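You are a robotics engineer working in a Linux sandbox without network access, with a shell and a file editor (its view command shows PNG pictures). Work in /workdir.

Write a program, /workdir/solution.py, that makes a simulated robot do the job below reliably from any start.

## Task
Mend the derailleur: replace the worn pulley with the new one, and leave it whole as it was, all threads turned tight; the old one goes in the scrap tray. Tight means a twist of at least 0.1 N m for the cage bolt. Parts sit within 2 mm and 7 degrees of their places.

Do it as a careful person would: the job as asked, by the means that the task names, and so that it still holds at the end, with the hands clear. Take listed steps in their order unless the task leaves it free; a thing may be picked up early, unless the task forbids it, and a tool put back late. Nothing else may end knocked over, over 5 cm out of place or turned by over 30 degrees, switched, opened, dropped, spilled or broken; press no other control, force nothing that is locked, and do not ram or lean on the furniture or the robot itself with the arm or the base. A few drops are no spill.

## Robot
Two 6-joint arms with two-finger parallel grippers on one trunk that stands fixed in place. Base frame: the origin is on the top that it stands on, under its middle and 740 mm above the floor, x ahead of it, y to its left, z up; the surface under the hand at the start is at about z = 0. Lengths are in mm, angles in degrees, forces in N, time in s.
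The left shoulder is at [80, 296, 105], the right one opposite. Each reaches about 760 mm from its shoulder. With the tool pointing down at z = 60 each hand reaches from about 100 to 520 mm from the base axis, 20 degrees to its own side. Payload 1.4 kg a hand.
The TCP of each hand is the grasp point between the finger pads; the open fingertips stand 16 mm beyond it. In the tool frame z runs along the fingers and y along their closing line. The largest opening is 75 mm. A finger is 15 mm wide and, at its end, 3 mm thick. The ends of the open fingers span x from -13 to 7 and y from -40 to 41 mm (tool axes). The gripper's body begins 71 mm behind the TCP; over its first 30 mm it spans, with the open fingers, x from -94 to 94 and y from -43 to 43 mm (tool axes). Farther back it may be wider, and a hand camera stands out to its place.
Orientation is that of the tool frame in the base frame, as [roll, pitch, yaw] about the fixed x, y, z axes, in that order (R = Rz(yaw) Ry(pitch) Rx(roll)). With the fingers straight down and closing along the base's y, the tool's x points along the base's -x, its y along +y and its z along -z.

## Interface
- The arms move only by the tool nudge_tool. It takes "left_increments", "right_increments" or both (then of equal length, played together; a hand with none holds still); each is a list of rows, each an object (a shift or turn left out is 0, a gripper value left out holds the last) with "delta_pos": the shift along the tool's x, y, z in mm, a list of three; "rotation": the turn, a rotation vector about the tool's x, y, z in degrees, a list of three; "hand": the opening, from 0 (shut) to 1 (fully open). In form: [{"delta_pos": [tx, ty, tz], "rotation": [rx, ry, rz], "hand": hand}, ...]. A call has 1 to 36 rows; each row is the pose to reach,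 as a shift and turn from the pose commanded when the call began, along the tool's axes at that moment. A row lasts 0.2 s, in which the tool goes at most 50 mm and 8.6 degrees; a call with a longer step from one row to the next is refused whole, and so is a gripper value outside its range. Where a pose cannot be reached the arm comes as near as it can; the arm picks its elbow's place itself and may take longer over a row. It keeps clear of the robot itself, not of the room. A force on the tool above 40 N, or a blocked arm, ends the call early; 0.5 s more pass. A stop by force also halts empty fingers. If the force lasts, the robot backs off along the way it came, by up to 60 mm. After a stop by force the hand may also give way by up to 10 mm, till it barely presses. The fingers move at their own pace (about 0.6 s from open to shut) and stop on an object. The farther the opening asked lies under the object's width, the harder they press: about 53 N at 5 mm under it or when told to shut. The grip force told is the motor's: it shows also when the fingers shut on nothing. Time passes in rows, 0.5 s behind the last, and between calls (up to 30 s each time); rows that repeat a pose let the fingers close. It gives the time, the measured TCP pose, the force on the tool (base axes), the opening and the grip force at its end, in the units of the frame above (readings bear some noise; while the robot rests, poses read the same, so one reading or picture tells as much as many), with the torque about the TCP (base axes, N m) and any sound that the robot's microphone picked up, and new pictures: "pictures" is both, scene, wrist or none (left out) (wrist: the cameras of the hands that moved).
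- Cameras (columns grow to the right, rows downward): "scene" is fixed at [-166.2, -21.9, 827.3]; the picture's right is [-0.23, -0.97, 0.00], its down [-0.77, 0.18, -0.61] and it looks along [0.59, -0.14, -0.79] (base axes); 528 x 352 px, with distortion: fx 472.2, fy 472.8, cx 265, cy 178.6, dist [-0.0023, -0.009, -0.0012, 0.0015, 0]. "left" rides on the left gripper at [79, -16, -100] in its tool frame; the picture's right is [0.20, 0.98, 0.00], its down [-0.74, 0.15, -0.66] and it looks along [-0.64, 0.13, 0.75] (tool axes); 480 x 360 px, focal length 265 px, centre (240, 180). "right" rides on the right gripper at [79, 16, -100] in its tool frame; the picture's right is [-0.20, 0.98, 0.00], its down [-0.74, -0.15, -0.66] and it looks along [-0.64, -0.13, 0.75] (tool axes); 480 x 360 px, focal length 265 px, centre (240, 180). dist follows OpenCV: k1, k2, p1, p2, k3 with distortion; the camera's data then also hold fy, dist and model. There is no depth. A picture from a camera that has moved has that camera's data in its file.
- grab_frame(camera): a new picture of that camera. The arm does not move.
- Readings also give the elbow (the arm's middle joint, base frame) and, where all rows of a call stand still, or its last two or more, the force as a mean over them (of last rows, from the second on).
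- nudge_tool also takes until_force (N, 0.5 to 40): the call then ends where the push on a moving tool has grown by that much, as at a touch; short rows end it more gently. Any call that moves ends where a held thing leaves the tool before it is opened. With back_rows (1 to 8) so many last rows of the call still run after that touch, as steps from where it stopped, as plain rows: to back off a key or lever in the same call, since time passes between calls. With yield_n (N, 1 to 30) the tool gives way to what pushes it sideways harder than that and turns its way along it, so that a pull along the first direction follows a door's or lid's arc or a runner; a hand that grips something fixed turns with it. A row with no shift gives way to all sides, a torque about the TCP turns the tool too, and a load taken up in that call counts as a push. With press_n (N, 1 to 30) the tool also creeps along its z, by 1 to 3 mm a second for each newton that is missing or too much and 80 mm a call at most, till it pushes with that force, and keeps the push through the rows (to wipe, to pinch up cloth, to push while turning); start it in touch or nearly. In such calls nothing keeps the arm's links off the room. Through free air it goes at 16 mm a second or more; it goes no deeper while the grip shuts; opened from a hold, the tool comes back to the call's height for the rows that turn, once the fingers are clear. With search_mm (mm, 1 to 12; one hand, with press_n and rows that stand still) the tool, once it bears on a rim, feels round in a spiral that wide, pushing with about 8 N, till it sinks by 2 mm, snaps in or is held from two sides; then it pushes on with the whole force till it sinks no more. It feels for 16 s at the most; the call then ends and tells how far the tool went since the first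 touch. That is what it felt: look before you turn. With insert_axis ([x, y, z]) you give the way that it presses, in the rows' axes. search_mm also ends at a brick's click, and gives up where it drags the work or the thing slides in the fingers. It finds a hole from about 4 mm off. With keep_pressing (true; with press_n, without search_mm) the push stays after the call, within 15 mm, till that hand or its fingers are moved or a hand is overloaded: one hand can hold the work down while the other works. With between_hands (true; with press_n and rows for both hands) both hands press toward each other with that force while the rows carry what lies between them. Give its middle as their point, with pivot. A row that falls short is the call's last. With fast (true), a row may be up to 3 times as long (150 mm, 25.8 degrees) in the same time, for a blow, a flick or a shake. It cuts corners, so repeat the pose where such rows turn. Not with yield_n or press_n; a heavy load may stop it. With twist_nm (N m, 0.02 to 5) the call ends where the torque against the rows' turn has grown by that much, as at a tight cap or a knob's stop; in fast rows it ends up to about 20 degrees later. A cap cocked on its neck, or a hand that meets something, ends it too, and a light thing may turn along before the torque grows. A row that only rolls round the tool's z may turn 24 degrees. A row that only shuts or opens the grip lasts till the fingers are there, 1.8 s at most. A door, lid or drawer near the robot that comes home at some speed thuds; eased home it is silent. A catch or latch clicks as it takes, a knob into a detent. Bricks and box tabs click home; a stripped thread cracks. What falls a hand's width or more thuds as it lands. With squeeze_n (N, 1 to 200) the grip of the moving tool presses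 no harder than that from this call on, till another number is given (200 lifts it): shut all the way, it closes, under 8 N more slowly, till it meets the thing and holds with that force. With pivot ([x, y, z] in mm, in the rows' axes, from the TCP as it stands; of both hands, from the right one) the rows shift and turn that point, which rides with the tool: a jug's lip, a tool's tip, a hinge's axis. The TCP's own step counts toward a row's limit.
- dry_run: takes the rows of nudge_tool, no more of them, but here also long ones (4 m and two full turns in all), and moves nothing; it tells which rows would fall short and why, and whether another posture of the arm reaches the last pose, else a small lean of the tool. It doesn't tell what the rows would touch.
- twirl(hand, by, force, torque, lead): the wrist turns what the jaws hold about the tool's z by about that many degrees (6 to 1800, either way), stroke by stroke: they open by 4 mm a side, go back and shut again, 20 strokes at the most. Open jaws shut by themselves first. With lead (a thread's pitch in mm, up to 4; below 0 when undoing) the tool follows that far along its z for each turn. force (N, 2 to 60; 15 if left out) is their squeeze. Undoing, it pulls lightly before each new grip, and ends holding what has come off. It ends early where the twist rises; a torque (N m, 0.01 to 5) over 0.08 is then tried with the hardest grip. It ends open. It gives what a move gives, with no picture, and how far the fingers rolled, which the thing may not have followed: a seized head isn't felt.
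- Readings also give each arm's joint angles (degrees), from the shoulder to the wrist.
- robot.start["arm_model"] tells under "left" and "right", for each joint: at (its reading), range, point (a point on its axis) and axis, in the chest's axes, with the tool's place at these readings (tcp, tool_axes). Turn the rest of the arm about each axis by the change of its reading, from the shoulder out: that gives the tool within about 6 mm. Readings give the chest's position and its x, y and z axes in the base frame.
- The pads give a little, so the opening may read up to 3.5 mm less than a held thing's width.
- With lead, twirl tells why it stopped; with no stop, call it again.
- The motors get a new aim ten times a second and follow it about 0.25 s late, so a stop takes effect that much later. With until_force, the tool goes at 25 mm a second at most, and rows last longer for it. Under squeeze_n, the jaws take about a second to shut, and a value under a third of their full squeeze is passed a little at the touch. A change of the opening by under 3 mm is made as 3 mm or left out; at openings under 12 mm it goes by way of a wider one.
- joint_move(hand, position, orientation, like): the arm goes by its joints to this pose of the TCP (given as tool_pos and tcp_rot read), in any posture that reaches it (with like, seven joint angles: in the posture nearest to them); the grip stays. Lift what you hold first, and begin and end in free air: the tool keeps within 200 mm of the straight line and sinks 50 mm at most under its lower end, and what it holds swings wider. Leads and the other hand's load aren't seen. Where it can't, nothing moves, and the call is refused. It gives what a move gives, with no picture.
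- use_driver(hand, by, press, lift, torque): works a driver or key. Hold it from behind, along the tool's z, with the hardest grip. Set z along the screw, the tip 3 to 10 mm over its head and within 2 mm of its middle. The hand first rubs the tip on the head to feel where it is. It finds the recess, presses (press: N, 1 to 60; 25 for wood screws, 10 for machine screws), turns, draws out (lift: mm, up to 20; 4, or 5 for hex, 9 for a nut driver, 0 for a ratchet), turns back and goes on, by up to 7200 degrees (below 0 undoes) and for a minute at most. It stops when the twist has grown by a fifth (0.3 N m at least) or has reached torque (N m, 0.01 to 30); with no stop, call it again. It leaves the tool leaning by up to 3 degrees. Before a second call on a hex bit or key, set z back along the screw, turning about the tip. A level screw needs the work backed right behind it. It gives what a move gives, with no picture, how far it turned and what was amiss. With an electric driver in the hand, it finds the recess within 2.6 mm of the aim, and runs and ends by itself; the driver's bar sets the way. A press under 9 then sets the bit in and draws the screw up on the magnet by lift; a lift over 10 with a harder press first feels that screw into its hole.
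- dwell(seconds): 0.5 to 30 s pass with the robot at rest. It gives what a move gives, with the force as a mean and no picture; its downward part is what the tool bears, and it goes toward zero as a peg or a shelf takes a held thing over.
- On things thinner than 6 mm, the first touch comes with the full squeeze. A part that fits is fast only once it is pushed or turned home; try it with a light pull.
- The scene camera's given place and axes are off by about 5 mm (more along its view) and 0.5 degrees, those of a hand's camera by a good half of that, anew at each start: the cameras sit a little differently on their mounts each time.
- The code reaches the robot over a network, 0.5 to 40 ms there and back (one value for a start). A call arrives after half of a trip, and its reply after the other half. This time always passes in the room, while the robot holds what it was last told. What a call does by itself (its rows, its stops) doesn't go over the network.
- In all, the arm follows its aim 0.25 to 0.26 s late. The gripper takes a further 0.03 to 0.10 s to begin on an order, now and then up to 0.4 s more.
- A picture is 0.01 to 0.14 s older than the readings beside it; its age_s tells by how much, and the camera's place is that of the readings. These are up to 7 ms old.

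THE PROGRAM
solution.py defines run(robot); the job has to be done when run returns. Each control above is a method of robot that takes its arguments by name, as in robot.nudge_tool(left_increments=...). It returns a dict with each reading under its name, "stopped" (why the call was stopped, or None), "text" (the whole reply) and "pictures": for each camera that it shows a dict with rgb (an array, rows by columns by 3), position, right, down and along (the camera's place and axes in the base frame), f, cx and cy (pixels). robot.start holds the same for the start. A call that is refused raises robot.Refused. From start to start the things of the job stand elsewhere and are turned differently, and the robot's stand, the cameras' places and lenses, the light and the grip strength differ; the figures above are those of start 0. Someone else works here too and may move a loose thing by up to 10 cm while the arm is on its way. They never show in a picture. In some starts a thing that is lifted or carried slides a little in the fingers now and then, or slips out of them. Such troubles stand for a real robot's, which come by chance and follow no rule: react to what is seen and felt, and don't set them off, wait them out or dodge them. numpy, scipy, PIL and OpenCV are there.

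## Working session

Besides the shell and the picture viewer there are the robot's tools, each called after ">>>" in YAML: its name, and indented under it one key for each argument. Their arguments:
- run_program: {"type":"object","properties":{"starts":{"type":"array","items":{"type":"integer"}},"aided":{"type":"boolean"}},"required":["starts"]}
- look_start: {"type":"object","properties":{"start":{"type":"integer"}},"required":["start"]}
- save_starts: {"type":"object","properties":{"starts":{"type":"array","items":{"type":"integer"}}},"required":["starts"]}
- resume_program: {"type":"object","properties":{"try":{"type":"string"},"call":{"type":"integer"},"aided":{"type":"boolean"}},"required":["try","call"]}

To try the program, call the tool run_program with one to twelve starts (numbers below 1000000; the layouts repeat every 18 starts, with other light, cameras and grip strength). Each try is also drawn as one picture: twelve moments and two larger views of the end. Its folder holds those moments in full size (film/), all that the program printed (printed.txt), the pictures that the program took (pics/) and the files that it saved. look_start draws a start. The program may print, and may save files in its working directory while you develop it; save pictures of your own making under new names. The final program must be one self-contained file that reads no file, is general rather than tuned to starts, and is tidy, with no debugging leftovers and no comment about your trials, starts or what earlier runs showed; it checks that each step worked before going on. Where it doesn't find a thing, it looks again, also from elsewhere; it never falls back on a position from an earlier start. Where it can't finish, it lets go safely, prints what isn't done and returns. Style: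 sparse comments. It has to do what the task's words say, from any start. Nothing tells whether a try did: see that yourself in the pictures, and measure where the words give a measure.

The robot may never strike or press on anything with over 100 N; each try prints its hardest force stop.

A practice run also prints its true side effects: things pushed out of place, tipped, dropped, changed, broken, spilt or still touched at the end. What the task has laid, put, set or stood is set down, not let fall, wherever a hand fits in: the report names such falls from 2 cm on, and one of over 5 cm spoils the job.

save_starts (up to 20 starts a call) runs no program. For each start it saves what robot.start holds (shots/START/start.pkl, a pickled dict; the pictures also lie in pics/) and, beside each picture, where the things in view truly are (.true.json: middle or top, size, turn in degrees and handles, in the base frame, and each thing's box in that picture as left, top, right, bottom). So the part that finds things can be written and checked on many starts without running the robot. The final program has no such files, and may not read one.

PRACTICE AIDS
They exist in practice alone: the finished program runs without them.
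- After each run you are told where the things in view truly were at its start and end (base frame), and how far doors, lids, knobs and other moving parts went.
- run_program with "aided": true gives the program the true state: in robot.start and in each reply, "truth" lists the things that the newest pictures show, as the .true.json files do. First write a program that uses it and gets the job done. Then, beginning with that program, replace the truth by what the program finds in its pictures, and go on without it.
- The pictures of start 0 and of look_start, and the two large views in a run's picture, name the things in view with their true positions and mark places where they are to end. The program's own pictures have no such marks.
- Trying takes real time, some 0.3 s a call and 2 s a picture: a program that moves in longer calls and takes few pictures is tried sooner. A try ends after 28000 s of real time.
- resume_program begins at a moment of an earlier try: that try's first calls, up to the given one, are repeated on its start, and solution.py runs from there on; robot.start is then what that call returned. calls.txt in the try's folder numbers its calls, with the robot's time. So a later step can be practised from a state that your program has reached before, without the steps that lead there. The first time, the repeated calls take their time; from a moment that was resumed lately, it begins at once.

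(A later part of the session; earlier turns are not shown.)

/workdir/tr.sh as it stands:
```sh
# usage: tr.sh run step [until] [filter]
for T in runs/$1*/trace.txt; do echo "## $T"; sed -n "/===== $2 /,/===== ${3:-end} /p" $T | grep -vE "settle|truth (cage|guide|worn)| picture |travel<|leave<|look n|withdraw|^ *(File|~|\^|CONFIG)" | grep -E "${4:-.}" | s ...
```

```bash
cd /workdir; sed -n "/===== 6 /,/===== 7 /p" runs/033_start12/trace.txt | grep -vE "truth (guide|worn|new)|travel<|leave<|withdraw" | sed 's/go<move<//; s/<return_plate//; s/Mz [-0-9.]* //; s/  */ /g; s/\[ /[/g' | cut -c1-140 | head -120
```

```text
===== 6 putting the cage plate back after call 454 463
 plan [37.3 -86.2 2.3] axis [0. 0.] yaw 15.1
458 picture 66 picture<approach<take
 fit_part n 67 1.0 plate [37.4 -87.5 3.9] axis [0.7 -0. ] yaw 14.0
 plan [37.4 -87.5 3.9] axis [0. 0.] yaw 14.0
460 527s move<take 5 [36. -88.3 46. 0.2 0.1 13.3] F [0.8, -0.3, -0.1] w 60.3 
461 528s move<settle<take 1 [36.9 -87.2 46.3 0.4 0.5 13.6] F [1.2, 0.3, 0.5] w 60.3 
462 528s move<settle<take 1 [37.6 -86.6 46.9 0.1 0.1 13.7] F [-1.0, 0.0, 0.4] w 60.3 
463 529s move<settle<take 1 [36.8 -86.7 46.6 0.4 0.6 13.5] F [-0.6, 0.9, 0.7] w 60.3 
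464 picture 67 picture<take
 fit_part n 64 0.98 plate [37.3 -87.3 2.7] axis [0.4 -0.4] yaw 14.1
465 530s move<take 3 [34.4 -87.4 11.3 0.4 0.7 14.2] F [1.5, 0.1, -0.1] w 24.1 
466 531s move<settle<take 1 [36.9 -86.8 12.7 0.5 0.7 14.2] F [0.1, 0.0, -0.3] w 14.4 
467 532s move<settle<take 1 [37.6 -86.4 12.7 0.8 0.8 13.8] F [0.7, 0.6, 0.5] w 14.4 
468 532s move<settle<take 1 [36.2 -86.3 12.1 0.7 0.9 13.9] F [-0.2, -1.0, 0.0] w 14.4 
469 picture 68 picture<take
 fit_part n 33 0.97 plate [37.1 -86.9 2.8] axis [0.2 -0.3] yaw 14.2
470 533s move<take 1 [36.7 -87.1 6. 0.5 0.5 13.8] F [3.0, 0.2, 1.0] w 14.4 
471 534s move<settle<take 1 [35.6 -86.4 5.1 0.5 0.5 13.9] F [-0.4, -0.8, 0.5] w 14.4 
472 535s move<settle<take 1 [35.6 -86.5 5.1 0.4 0.6 13.9] F [-1.6, -0.4, -0.4] w 14.4 
473 536s move<settle<take 1 [36.8 -85.1 5.4 0.3 0.1 14.3] F [0.7, -1.6, -0.9] w 14.4 
474 picture 69 picture<take
 fit_part n 26 0.96 plate [37.3 -86.6 3. ] axis [-0.1 -0.5] yaw 14.6
475 536s move<settle<grip_and_lift<take 1 [36.5 -85.9 3.4 0.4 0.2 14.2] F [-0.3, 0.1, 1.2] w 14.4 
476 537s move<settle<grip_and_lift<take 1 [35.7 -87. 3.6 0.8 0.3 14.2] F [-0.2, 0.1, -1.3] w 14.4 
477 538s move<settle<grip_and_lift<take 1 [35.5 -85.9 3.7 0.8 0.3 14.5] F [-0.9, 0.1, -0.1] w 14.4 
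478 539s move<grip_and_lift<take 5 [36.3 -86.3 2.2 0.7 0.1 14.2] F [0.0, -0.3, 5.7] w 14.4 
479 540s shift<grip_and_lift<take 1 [36. -86. 2.6 0.7 0.1 14.3] F [0.9, -0.8, 5.0] w 14.4 
480 541s fingers<grip_and_lift<take 3 [36. -86.8 2.5 0.6 0.1 14.3] F [-0.7, -0.1, 4.1] w 4.1 
481 544s shift<grip_and_lift<take 12 [34. -87.2 16.9 0.2 0.7 14.4] F [0.0, -0.1, -0.3] w 4.1 
482 picture 70 picture<grip_and_lift<take
 truth cage plate [35.4 -86.3 21. ] -31.0 1
 truth cage bolt [2.1 -94. 16. ] -10.0 1
 truth cage bolt [72.1 -76.4 15. ] -19.0 1
 fit_part n 28 0.97 plate in hand [-1.3 0.3 0.1] axis [0.3 -0.2] 179.7
486 picture 71 picture<look<put_on
 truth cage plate [36.8 -0. 105. ] -46.0 1
 truth cage bolt [2.8 0. 100. ] -25.0 1
 truth cage bolt [75. 0. 99.] -34.0 1
 fit_part n 29 1.0 plate in hand [-1.6 0.4 0.6] axis [0.8 -0.3] 179.2
 look n 48 0.74 corr [0.4 -0.7 0.8 -0.1 0.1 -0.1] at [36.1 -0.4 101.8 0.1 0.5 -0.7]
487 550s move<servo<put_on 1 [32.2 -0.9 85.3 -0.7 1.3 -1.1] F [2.5, -0.2, 0.7] w 4.1 
488 550s move<settle<servo<put_on 1 [33.8 -0.5 86.5 -0.4 1.3 -1.2] F [-0.4, -0.8, -0.7] w 4.1 
489 551s move<settle<servo<put_on 1 [34. -0. 87.2 -0.4 1.1 -1.1] F [0.9, 0.0, -0.7] w 4.1 
490 552s move<settle<servo<put_on 1 [33.9 -0.1 87.2 -0.4 1.1 -1.1] F [0.4, -0.7, -0.1] w 4.1 
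491 553s move<settle<servo<put_on 1 [33.1 0.3 87.7 -0. 1. -0.9] F [3.5, 0.6, 1.3] w 4.1 
492 554s move<settle<servo<put_on 1 [33.9 -0.5 87.3 -0.1 1.1 -1.1] F [0.1, -0.3, 0.8] w 4.1 
493 554s move<settle<servo<put_on 1 [33.6 -0.2 87.3 -0. 1. -1.1] F [-0.5, -0.8, 0.1] w 4.1 
494 picture 72 picture<look<servo<put_on
 truth cage plate [33.9 0. 92. ] -46.0 1
 truth cage bolt [0. 1.4 87. ] -25.0 1
 truth cage bolt [72.1 0. 85. ] -34.0 1
 fit_part n 27 0.9 plate in hand [-1.9 0.4 0.8] axis [1.9 -0.2] 179.0
 look n 45 0.73 corr [0. 0.5 0.8 0. 0.1 0.1] at [33.2 0.2 88.1 -0.1 1. -1. ]
495 555s move<servo<put_on 1 [33.5 -0.1 86.5 -0.1 2. -1.2] F [-2.0, 1.2, -0.5] w 4.1 
496 556s move<settle<servo<put_on 1 [33.9 0.6 85.3 -0. 1.9 -1.2] F [-0.1, 0.4, -0.2] w 4.1 
497 556s move<settle<servo<put_on 1 [33.7 0.5 85.6 0.2 2.2 -1.3] F [-0.5, 0.6, 0.8] w 4.1 
498 557s move<settle<servo<put_on 1 [33.1 -0. 85.5 -0. 2.3 -1.3] F [-0.7, 0.1, -0.3] w 4.1 
499 558s move<settle<servo<put_on 1 [33.1 -0. 85.5 -0. 2.3 -1.3] F [-0.7, -0.3, 0.6] w 4.1 
500 559s move<settle<servo<put_on 1 [33.8 -0.6 85.2 -0.3 1.9 -1.2] F [-0.6, 0.6, -0.4] w 4.1 
501 559s move<settle<servo<put_on 1 [34. -0.1 85.1 -0. 2.1 -1.2] F [0.7, 0.0, -0.1] w 4.1 
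502 picture 73 picture<look<servo<put_on
 truth cage plate [34.6 0.7 89. ] -46.0 2
 truth cage bolt [0.7 0.7 84. ] -25.0 2
 truth cage bolt [71.4 0.7 82. ] -34.0 2
 fit_part n 27 0.9 plate in hand [-2. 0.4 0.8] axis [2.6 -0.2] 178.9
 look n 50 0.76 corr [-0. 0.8 0.9 -0.1 0.1 0.1] at [33.8 0. 85.2 -0.1 2. -1.2]
503 560s move<settle<put_on 1 [33. -1. 86.2 -0.1 2.8 -1.3] F [-0.7, -0.5, -0.9] w 4.1 
504 561s move<settle<put_on 1 [33.2 -0.6 85.4 -0.2 2.9 -1.3] F [-0.6, 0.7, -0.9] w 4.1 
505 562s move<settle<put_on 1 [33.1 -0.7 85.5 -0.2 2.9 -1.3] F [-0.8, 0.4, -0.3] w 4.1 
506 562s move<settle<put_on 1 [33.1 -0.7 85.5 -0.2 2.9 -1.3] F [-1.0, 0.7, -1.0] w 4.1 
507 563s move<settle<put_on 1 [32.9 -0.4 85.5 -0.2 2.8 -1.3] F [-0.9, -0.7, 0.1] w 4.1 
508 564s move<settle<put_on 1 [32.9 -0.4 85.5 -0.2 2.8 -1.3] F [-1.0, 0.4, -1.2] w 4.1 
509 566s move<settle<put_on 7 [33.9 -1. 81.8 -0.2 2.8 -1.3] F [1.8, 0.3, 4.6] w 4.1 
510 566s move<settle<put_on 2 [32.5 -0.1 81.7 -0.2 2.7 -1.2] F [0.2, -0.6, 4.2] w 4.1 
511 567s move<settle<put_on 2 [33.2 -0.6 81.3 -0.1 2.8 -1.3] F [0.7, -0.1, 6.2] w 4.1 
512 568s move<settle<put_on 2 [33.3 -0.6 79.7 0. 2.8 -1.3] F [0.8, 0.0, 5.1] w 4.1 
513 569s move<settle<put_on 1 [33.1 -0.4 79.7 0. 2.8 -1.3] F [0.9, -0.6, 5.7] w 4.1 
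514 570s move<settle<put_on 1 [32.9 -0.3 79.5 0. 2.8 -1.3] F [-0.8, 0.3, 6.2] w 4.1 
515 572s move<put_on 7 [32.8 -0.2 78. 0.5 2.6 -1.2] F [0.8, -0.6, 11.3] w 4.1 
516 580s rub<put_on 36 [32.1 0.5 78.3 1. 2.9 -1.2] F [-0.6, -2.0, 7.3] w 4.1 
517 587s rub<put_on 36 [32.3 0.6 78.2 1.1 2.9 -1.3] F [-1.3, -0.1, 5.0] w 4.1 
518 595s rub<put_on 36 [32.6 0.8 78.2 1.2 2.9 -1.3] F [-2.4, -0.7, 4.5] w 4.1 
519 596s move<put_on 3 [32.5 0.8 78.2 1.2 2.8 -1.3] F [-0.3, -0.3, 8.6] w 4.1 
520 597s fingers<release<put_on 3 [33.3 2. 77.3 1.2 3. -1.3] F [0.9, -0.8, 5.9] w 14.1 
521 599s shift<put_on 5 [33.6 0.6 86.2 0.2 3.5 -1.5] F [-2.6, -0.3, -0.9] w 14.1 
524 picture 74 picture<look<inspect
 truth cage plate [33.9 0. 83. ] -47.0 0
 truth cage bolt [-0.7 0.7 79. ] -23.0 0
 look n 80 0.66 corr [-0.1 0.6 0.4 0.1 -0.1 -0. ] at [36.3 -2. 100.9 -0.6 0.2 89.4]
 fit_part n 16 0.36 plate None
PRINT Setback: the cage plate is not seen on its seat.
525 604s fingers<get_clear 3 [35.7 -1.4 101. -0.6 0.1 89.6] F [-0.9, 0.1, -0.2] w 75.1 
 plan [34.4 1.2 77.3] axis [0.2 -1.4] yaw -0.2
528 picture 75 picture<approach<take
 fit_part n 61 0.94 plate [36.8 -0. 74.4] axis [-1.9 0.5] yaw -2.3
 plan None
530 picture 76 picture<look<views<search<approach<take
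 look n 103 0.82 corr [-0.3 -0.5 0.6 -0.1 -0.1 -0.2] at [11.5 -35.2 148.7 4.6 -2.2 59.5]
 fit_part n 33 0.7 plate None
532 picture 77 picture<look<views<search<approach<take
 look n 66 0.86 corr [0.1 -0.1 -0.4 -0. -0.2 -0.1] at [-57.7 -62.5 145.8 0.5 -0.1 72. ]
 fit_part n 17 0.38 plate None
534 picture 78 picture<look<views<search<approach<take
 look n 77 0.88 corr [0.2 0.8 0.1 -0. -0.3 0.1] at [29.5 -117.1 148. -0.1 0.1 45.8]
 fit_part n 22 0.79 plate None
536 picture 79 picture<look<views<search<approach<take
 look n 46 0.87 corr [-0.6 -1.1 0.6 0. 0.1 -0. ] at [71.2 -15.5 209.8 16. -11.8 52.8]
 fit_part n 23 1.0 plate None
538 picture 80 picture<look<views<search<approach<take
 look n 66 0.8 corr [-0.2 -0.6 0.5 -0. 0.1 -0.1] at [-15.8 33.2 208.3 18.6 -6.6 70.1]
 fit_part n 35 0.95 plate [34.6 -0.5 79.6] axis [0.7 0.2] yaw -1.7
 plan [34.6 -0.5 79.6] axis [0. 0.] yaw -1.7
541 picture 81 picture<approach<take
 fit_part n 65 0.96 plate [36.7 -0.4 74.6] axis [-2.1 -0.1] yaw -2.4
 plan None
543 picture 82 picture<look<views<search<approach<take
 look n 107 0.86 corr [-0.3 0.1 0.2 -0.2 0. 0. ] at [12.4 -34.2 148.6 4.4 -2.4 59.6]
 fit_part n 36 0.77 plate [34.6 -0.2 79.4] axis [0.3 1.7] yaw -1.9
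PRINT Setback: the hand can't get at the cage plate.
```

```bash
cd /workdir; for r in 032_start0 033_start2 033_start3 033_start4 033_start10 033_start12 033_start15; do echo $r; sed -n "/===== 4 /,/===== 5 /p" runs/$r/trace.txt | grep -E "picture<scrap_worn|spots|fit_part.*worn [^i]|PRINT|search" | grep -v travel | tail -n +1 | cut -c1-120; done; grep -m3 "truth cage plate" runs/033_start12/trace.txt
```

```text
032_start0
290 picture 49 picture<scrap_worn
      spots [-209.1   44.4   12. ] [-235.3  111.    12. ] [-280.8   60.4   12. ]
      spots
      fit_part n 39 0.83 worn [-206.7   40.8    4.4] axis [-0.2 -0.1] yaw 43.0
033_start2
      fit_part n 19 0.7 worn None
345 picture 50 picture<scrap_worn
      spots [-211.7   51.7   12. ] [-233.1  121.9   12. ] [-277.    58.7   12. ]
      spots [-208.6   37.6   70. ]
      fit_part n 32 0.76 worn [-205.6   49.6    3.5] axis [-0.2 -0.2] yaw 61.6
033_start3
      fit_part n 20 0.71 worn None
286 picture 49 picture<scrap_worn
      spots [-205.4   40.6   12. ] [-213.2  102.6   12. ] [-271.9   80.7   12. ]
      spots [-210.8   34.7   70. ]
      fit_part n 36 0.86 worn [-202.9   36.8    5.1] axis [-0.4  0.5] yaw 42.7
033_start4
304 picture 50 picture<scrap_worn
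      spots [-232.5  115.6   12. ] [-206.    45.2   12. ] [-279.8   61.2   12. ]
      spots [-214.7   59.3   70. ]
      fit_part n 41 0.93 worn [-204.    41.2    5.9] axis [-0.2  0. ] yaw 43.6
033_start10
329 picture 51 picture<scrap_worn
      spots [-229.   117.3   12. ] [-205.2   49.8   12. ] [-276.3   68.5   12. ]
      spots [-213.8   52.5   70. ]
      fit_part n 36 0.95 worn [-232.   122.6   14.9] axis [-0.9 43.4] yaw 52.5
PRINT Setback: the worn pulley is not seen in the tray.
334 picture 52 picture<look<views<search<scrap_worn
      spots [-12.4  19.   12. ] [-285.3  105.1   12. ] [-208.    46.9   12. ]
      spots [-417.   199.1   70. ] [-303.5    5.8   70. ] [-43.3   4.4  70. ]
      fit_part n 53 0.8 worn [-203.8   52.3   -4.2] axis [ -7.  -16.5] yaw 60.8
033_start12
342 picture 49 picture<scrap_worn
      spots [-199.6   41.9   12. ] [-213.9   89.9   12. ] [-278.9   64.2   12. ]
      spots [-202.3   27.7   70. ]
      fit_part n 32 0.73 worn None
PRINT Setback: the worn pulley is not seen in the tray.
347 picture 50 picture<look<views<search<scrap_worn
      spots [-343.3  -74.7   12. ] [-10.   22.9  12. ] [-202.4   39.    12. ]
      spots [-303.7  -85.8   70. ] [-43.8 -11.2  70. ] [-196.5   -6.2   70. ]
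      fit_part n 36 0.88 worn [-200.1   40.9    2.8] axis [ 0.6 -2. ] yaw 45.5
033_start15
      fit_part n 23 0.74 worn None
320 picture 53 picture<scrap_worn
      spots [-206.    45.4   12. ]
      spots [-207.5   31.    70. ]
      fit_part n 37 0.79 worn [-202.6   44.     4.6] axis [ 0.3 -0.5] yaw 45.8
      truth cage plate [35.4  0.  80. ] -45.0 0
      truth cage plate [34.6  0.7 80. ] -45.0 0
      truth cage plate [36.1  0.7 80. ] -45.0 0
```

```bash
cd /workdir; sed -n "/===== 5 /,/===== 6 /p" runs/033_start15/trace.txt | grep -vE "truth (guide|worn|cage)|travel<|leave<|withdraw|settle<(take|servo)|spots|look n" | sed 's/go<move<//; s/<fit_new//; s/Mz [-0-9.]* //; s/  */ /g; s/\[ /[/g' | cut -c1-130 | head -130
```

```text
===== 5 fitting the new pulley after call 320 336
 plan [251.3 107.1 15.9] axis [-23.7 -28.9] yaw 50.2
325 picture 54 picture<approach<take
 fit_part n 49 0.98 new [251.5 101.6 10.1] axis [0.5 0. ] yaw 52.1
 plan [253.9 104.7 20.6] axis [-22.7 -29.8] yaw 52.1
327 406s move<take 5 [239.8 86.3 57.3 31.5 -23.9 52.2] F [-3.8, 0.0, -1.1] w 59.8 
331 picture 55 picture<take
 fit_part n 46 0.92 new [249.1 100.8 12.7] axis [0. -0.2] yaw 52.2
332 409s move<take 3 [255. 106. 36.2 31.3 -23.8 51.9] F [-2.6, -0.2, -0.6] w 35.9 
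336 picture 56 picture<take
 fit_part n 38 0.76 new [247.4 101.6 13. ] axis [-0.4 -0.8] yaw 52.8
337 412s move<take 1 [250.9 105.7 28.2 32.2 -23.5 52.7] F [3.9, 0.5, -0.5] w 35.9 
341 picture 57 picture<take
 fit_part n 26 0.58 new None
PRINT Setback: the new pulley isn't where it was.
342 416s fingers<get_clear 3 [252.8 105.3 25.2 32.3 -24. 52.3] F [0.5, -0.9, 0.0] w 35.9 
 plan [249.5 104.3 23.3] axis [-20.6 -28. ] yaw 52.7
348 picture 58 picture<approach<take
 fit_part n 50 1.0 new [250.3 101. 10.9] axis [0.3 0.3] yaw 52.1
 plan [252.8 104.1 21.5] axis [-22.8 -29.8] yaw 52.1
350 430s move<take 5 [239.8 84.6 56.3 31.3 -23.8 52.4] F [-2.2, -0.5, 0.7] w 59.8 
354 picture 59 picture<take
 fit_part n 46 0.92 new [248.8 101.3 12.3] axis [-0.1 -0.2] yaw 52.3
355 433s move<take 3 [254.1 106. 36. 31.4 -23.9 52. ] F [-4.8, 1.1, -0.1] w 35.9 
359 picture 60 picture<take
 fit_part n 40 0.8 new [247.3 101.6 12.4] axis [-0.2 -0.6] yaw 52.7
360 436s move<take 1 [252. 104.9 25.9 32.1 -23.7 52.3] F [1.5, -0.4, 0.2] w 35.9 
364 picture 61 picture<take
 truth new pulley [244. 96.9 17. ] 155.0 0
 fit_part n 36 0.72 new [248. 101.1 12.7] axis [-0.6 -0.7] yaw 52.7
365 439s move<settle<grip_and_lift<take 1 [254.4 105.7 27.2 32. -24.1 52.3] F [-2.1, 0.9, -1.1] w 35.9 
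366 439s move<settle<grip_and_lift<take 1 [254.4 106.2 25.6 32.2 -24.2 52.5] F [3.8, -0.4, 1.4] w 35.9 
367 440s move<settle<grip_and_lift<take 1 [253.6 106.5 25.1 32.3 -24.2 52.6] F [1.8, 0.4, 1.0] w 35.9 
368 442s move<grip_and_lift<take 7 [254.2 107. 24.5 32.5 -24.5 52.6] F [-0.6, 0.0, 1.3] w 35.9 
369 443s shift<grip_and_lift<take 1 [254.3 107. 24.7 32.5 -24.5 52.6] F [0.6, 0.1, 2.2] w 35.9 
370 445s fingers<grip_and_lift<take 3 [258.5 110.3 26.9 33.5 -25.4 53.2] F [0.1, -0.7, 0.9] w 0.0 
371 446s fingers<grip_and_lift<take 3 [255.9 107.6 24.5 32.6 -24.7 53. ] F [-0.7, 0.0, 0.7] w 35.9 
PRINT Setback: the new pulley wasn't gripped well.
372 448s fingers<get_clear 3 [255.9 107.6 24.5 32.6 -24.7 53. ] F [-1.5, -0.1, 1.8] w 35.9 
 plan [250.2 103.1 22.5] axis [-22.1 -20.5] yaw 42.7
378 picture 62 picture<approach<take
 truth new pulley [243.2 94.8 17. ] 134.0 0
 fit_part n 48 0.96 new [247.5 99.7 10.1] axis [0.4 0.1] yaw 64.6
 plan [250.1 102.2 20.3] axis [-24.1 -23.8] yaw 44.6
380 461s move<take 5 [234.4 84. 58.4 25. -24.7 44.5] F [-2.2, 0.3, -0.1] w 60.0 
384 picture 63 picture<take
 fit_part n 48 0.96 new [247.2 98. 12.2] axis [0.3 -0.3] yaw 64.7
385 464s move<take 3 [251.2 101.2 31.7 25.1 -24.4 44.3] F [-2.3, 0.9, -0.9] w 36.0 
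389 picture 64 picture<take
 fit_part n 47 0.94 new [246.4 97. 13.3] axis [0. -0.5] yaw 64.8
390 467s move<take 1 [252.5 102.1 27.9 25.6 -24.9 44.7] F [2.9, -0.4, 0.0] w 36.0 
394 picture 65 picture<take
 fit_part n 37 0.8 new [246.7 97.6 13.4] axis [-0.2 -0.5] yaw 64.6
395 470s move<settle<grip_and_lift<take 1 [251.4 101.4 27.5 25.2 -24.9 44.3] F [0.8, 0.1, -0.6] w 36.0 
396 471s move<settle<grip_and_lift<take 1 [253.3 101.7 26.8 25.6 -25.5 44.3] F [1.5, -0.2, 0.3] w 36.0 
397 472s move<settle<grip_and_lift<take 1 [251.7 101.2 27.1 25.4 -25. 44.3] F [-1.4, -1.0, -0.7] w 36.0 
398 473s move<grip_and_lift<take 6 [253. 102. 24.2 25.5 -25.5 44.4] F [0.2, 0.1, 2.1] w 36.0 
399 474s shift<grip_and_lift<take 1 [252.9 102.2 24.3 25.5 -25.5 44.4] F [0.1, 0.3, 2.5] w 36.0 
400 476s fingers<grip_and_lift<take 3 [258.3 106.3 27.9 26.4 -26.6 44.9] F [-0.6, 0.2, 0.9] w 0.0 
401 478s fingers<grip_and_lift<take 3 [256.5 104.2 24.5 25.9 -26.2 44.8] F [0.4, -0.1, -0.5] w 36.0 
PRINT Setback: the new pulley wasn't gripped well.
402 479s fingers<get_clear 3 [256.5 104.2 24.5 25.9 -26.2 44.8] F [0.1, 0.2, 0.7] w 36.0 
 plan [248.8 99.7 23.2] axis [-21.1 -21. ] yaw 44.5
408 picture 66 picture<approach<take
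 truth new pulley [243.2 91.9 17. ] 131.0 0
 fit_part n 48 0.96 new [247.8 96.6 10.3] axis [0.4 -0. ] yaw 61.6
 plan [250.1 99.4 20.5] axis [-20.9 -26.7] yaw 51.6
410 492s move<take 5 [236.6 81.1 56.3 27.9 -21.5 51.4] F [-4.5, 0.0, -1.5] w 60.0 
414 picture 67 picture<take
 fit_part n 44 0.96 new [247.2 95.7 12.6] axis [0.1 -0. ] yaw 61.6
415 495s move<take 3 [252.7 100.1 32.3 27.8 -21.3 51.5] F [-3.5, 0.3, -0.8] w 36.1 
419 picture 68 picture<take
 fit_part n 44 0.96 new [246.5 95.2 12.9] axis [-0.1 -0.3] yaw 61.5
420 498s move<take 1 [250.9 100.9 28.6 27.9 -21.5 51.3] F [4.4, -0.8, 0.6] w 36.1 
424 picture 69 picture<take
 fit_part n 43 0.93 new [247.3 94.6 12.8] axis [-0.2 -0.4] yaw 61.3
425 501s move<settle<grip_and_lift<take 1 [252.2 98.8 24.1 28.2 -22.1 51.1] F [1.3, -0.2, 0.9] w 36.1 
426 502s move<settle<grip_and_lift<take 1 [252.9 99.2 27.3 28.1 -22. 51.1] F [-0.8, -0.7, 0.6] w 36.1 
427 503s move<settle<grip_and_lift<take 1 [252.5 99. 26.2 28.1 -21.9 51.1] F [-1.1, 0.3, 0.7] w 36.1 
428 504s move<grip_and_lift<take 4 [253.4 99.1 24.3 28.4 -22.1 51. ] F [1.0, 0.3, 2.5] w 36.1 
429 505s shift<grip_and_lift<take 1 [253.6 99. 24.3 28.4 -22. 51. ] F [-2.1, 0.3, 1.3] w 36.1 
430 506s fingers<grip_and_lift<take 3 [254.6 99.1 24.7 28.4 -22.3 50.9] F [-1.7, -0.1, 0.2] w 21.1 
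431 509s shift<grip_and_lift<take 11 [252.8 97. 37.2 27.6 -21.5 50.7] F [-3.3, 0.9, -0.6] w 21.1 
432 picture 70 picture<grip_and_lift<take
 truth new pulley [243.2 89.1 30. ] 132.0 2
 fit_part n 4 0.11 new None
 fit_part n 25 0.64 new in hand [12.6 -0.8 6.2] axis [-36. -0.7] 166.4
437 picture 71 picture<look<views<free_spot<lay_aside
 truth new pulley [64.3 -95.5 135. ] 112.0 36
 fit_part n 28 0.72 new None
 fit_part n 29 0.72 new in hand [13.9 -0.3 5.5] axis [-35.7 -2.9] 171.3
 free_spot n 63 0.64 [137.2 -42.5 0. ] axis [0. 0.] yaw 50.2
 plan [138.5 -34.5 12.5] axis [-11.8 -33.3] yaw 75.7
439 520s move<set_down<lay_aside 7 [132. -59.2 47.3 34.4 -12. 75.1] F [0.3, -1.5, -0.9] w 20.7 
440 522s move<set_down<lay_aside 5 [141.1 -34.8 24.1 34.1 -11.9 75.4] F [-1.1, 0.5, 0.4] w 20.7 
441 524s move<set_down<lay_aside 10 [143.1 -31.3 11.5 34.8 -12.7 75.9] F [0.4, -1.4, 3.7] w 20.7 
442 525s fingers<release<set_down<lay_aside 3 [144. -31.7 11.5 34.7 -13. 76. ] F [-0.1, -0.3, 3.0] w 35.7 
443 527s shift<set_down<lay_aside 5 [139. -33.5 16.8 33.9 -12. 75.4] F [-0.1, -0.4, -0.4] w 35.7 
 plan [141.9 -39.1 5.5] axis [0. 0.] yaw 40.7
449 picture 72 picture<approach<take
 truth new pulley [136.5 -43.1 5. ] 150.0 0
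 fit_part n 55 1.0 new [137.3 -42.3 2.2] axis [0.6 -0. ] yaw 48.1
 plan [137.3 -42.3 8.9] axis [0. 0.] yaw 38.1
451 538s move<take 5 [136.2 -42.6 53.9 0.3 0.3 38.1] F [-3.0, 1.1, -1.1] w 59.7 
455 picture 73 picture<take
 fit_part n 53 1.0 new [139.1 -43.3 0.4] axis [0.4 -0.3] yaw 47.9
456 541s move<take 3 [141.3 -41.3 18.6 0.6 0.8 38. ] F [0.5, -0.4, 0.8] w 37.0 
460 picture 74 picture<take
 fit_part n 46 1.0 new [139.8 -43.5 0.7] axis [0.5 -0.2] yaw 47.8
461 544s move<take 1 [140.3 -42.1 11.9 0.4 1. 37.9] F [2.7, -0.6, -0.6] w 37.0 
465 picture 75 picture<take
 fit_part n 45 1.0 new [139.8 -43.4 0.4] axis [0.6 0. ] yaw 47.9
466 547s move<settle<grip_and_lift<take 1 [140.3 -43. 10.6 0.3 1.1 37.7] F [-0.7, 0.2, -0.8] w 37.0 
467 548s move<settle<grip_and_lift<take 1 [142. -43.1 9.6 -0. 0.8 37.7] F [-0.8, 0.2, -0.8] w 37.0 
468 548s move<settle<grip_and_lift<take 1 [141.2 -41.5 10.6 0.3 1.3 37.9] F [1.5, -0.5, 0.8] w 37.0 
469 550s move<grip_and_lift<take 4 [141.8 -42.8 7.7 0.2 1. 37.7] F [1.5, 0.1, 3.6] w 37.2 
470 551s shift<grip_and_lift<take 1 [141.6 -42.8 7.8 0.2 1. 37.7] F [0.1, 0.1, 1.4] w 37.2 
471 552s fingers<grip_and_lift<take 3 [142. -42.8 7.8 0.3 0.7 37.7] F [-0.1, -0.8, 1.1] w 20.8 
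472 555s shift<grip_and_lift<take 12 [140.7 -44.2 23.6 -0.1 1.1 37.6] F [-0.3, -0.1, -0.2] w 20.8 
473 picture 76 picture<grip_and_lift<take
 truth new pulley [137.2 -45.3 21. ] 150.0 1
 fit_part n 39 1.0 new in hand [1.8 -0.1 7.8] axis [-0.3 -0.1] 169.5
478 picture 77 picture<look<put_on
 truth new pulley [71.4 -2.1 102. ] 167.0 0
 fit_part n 36 0.88 new in hand [1.9 -0.2 7.8] axis [-1. 0.6] 170.0
479 561s move<servo<put_on 1 [72.7 0.8 86.4 0.8 0.9 54.6] F [1.9, -0.6, 0.8] w 20.8 
486 picture 78 picture<look<servo<put_on
 truth new pulley [72.1 0. 86. ] 167.0 2
 fit_part n 36 0.95 new in hand [2.3 -0.1 8.9] axis [-1. 0.2] 170.1
487 566s move<servo<put_on 1 [74.3 2.2 87.1 0.9 0.1 54.6] F [0.9, -0.2, -0.1] w 20.8 
```

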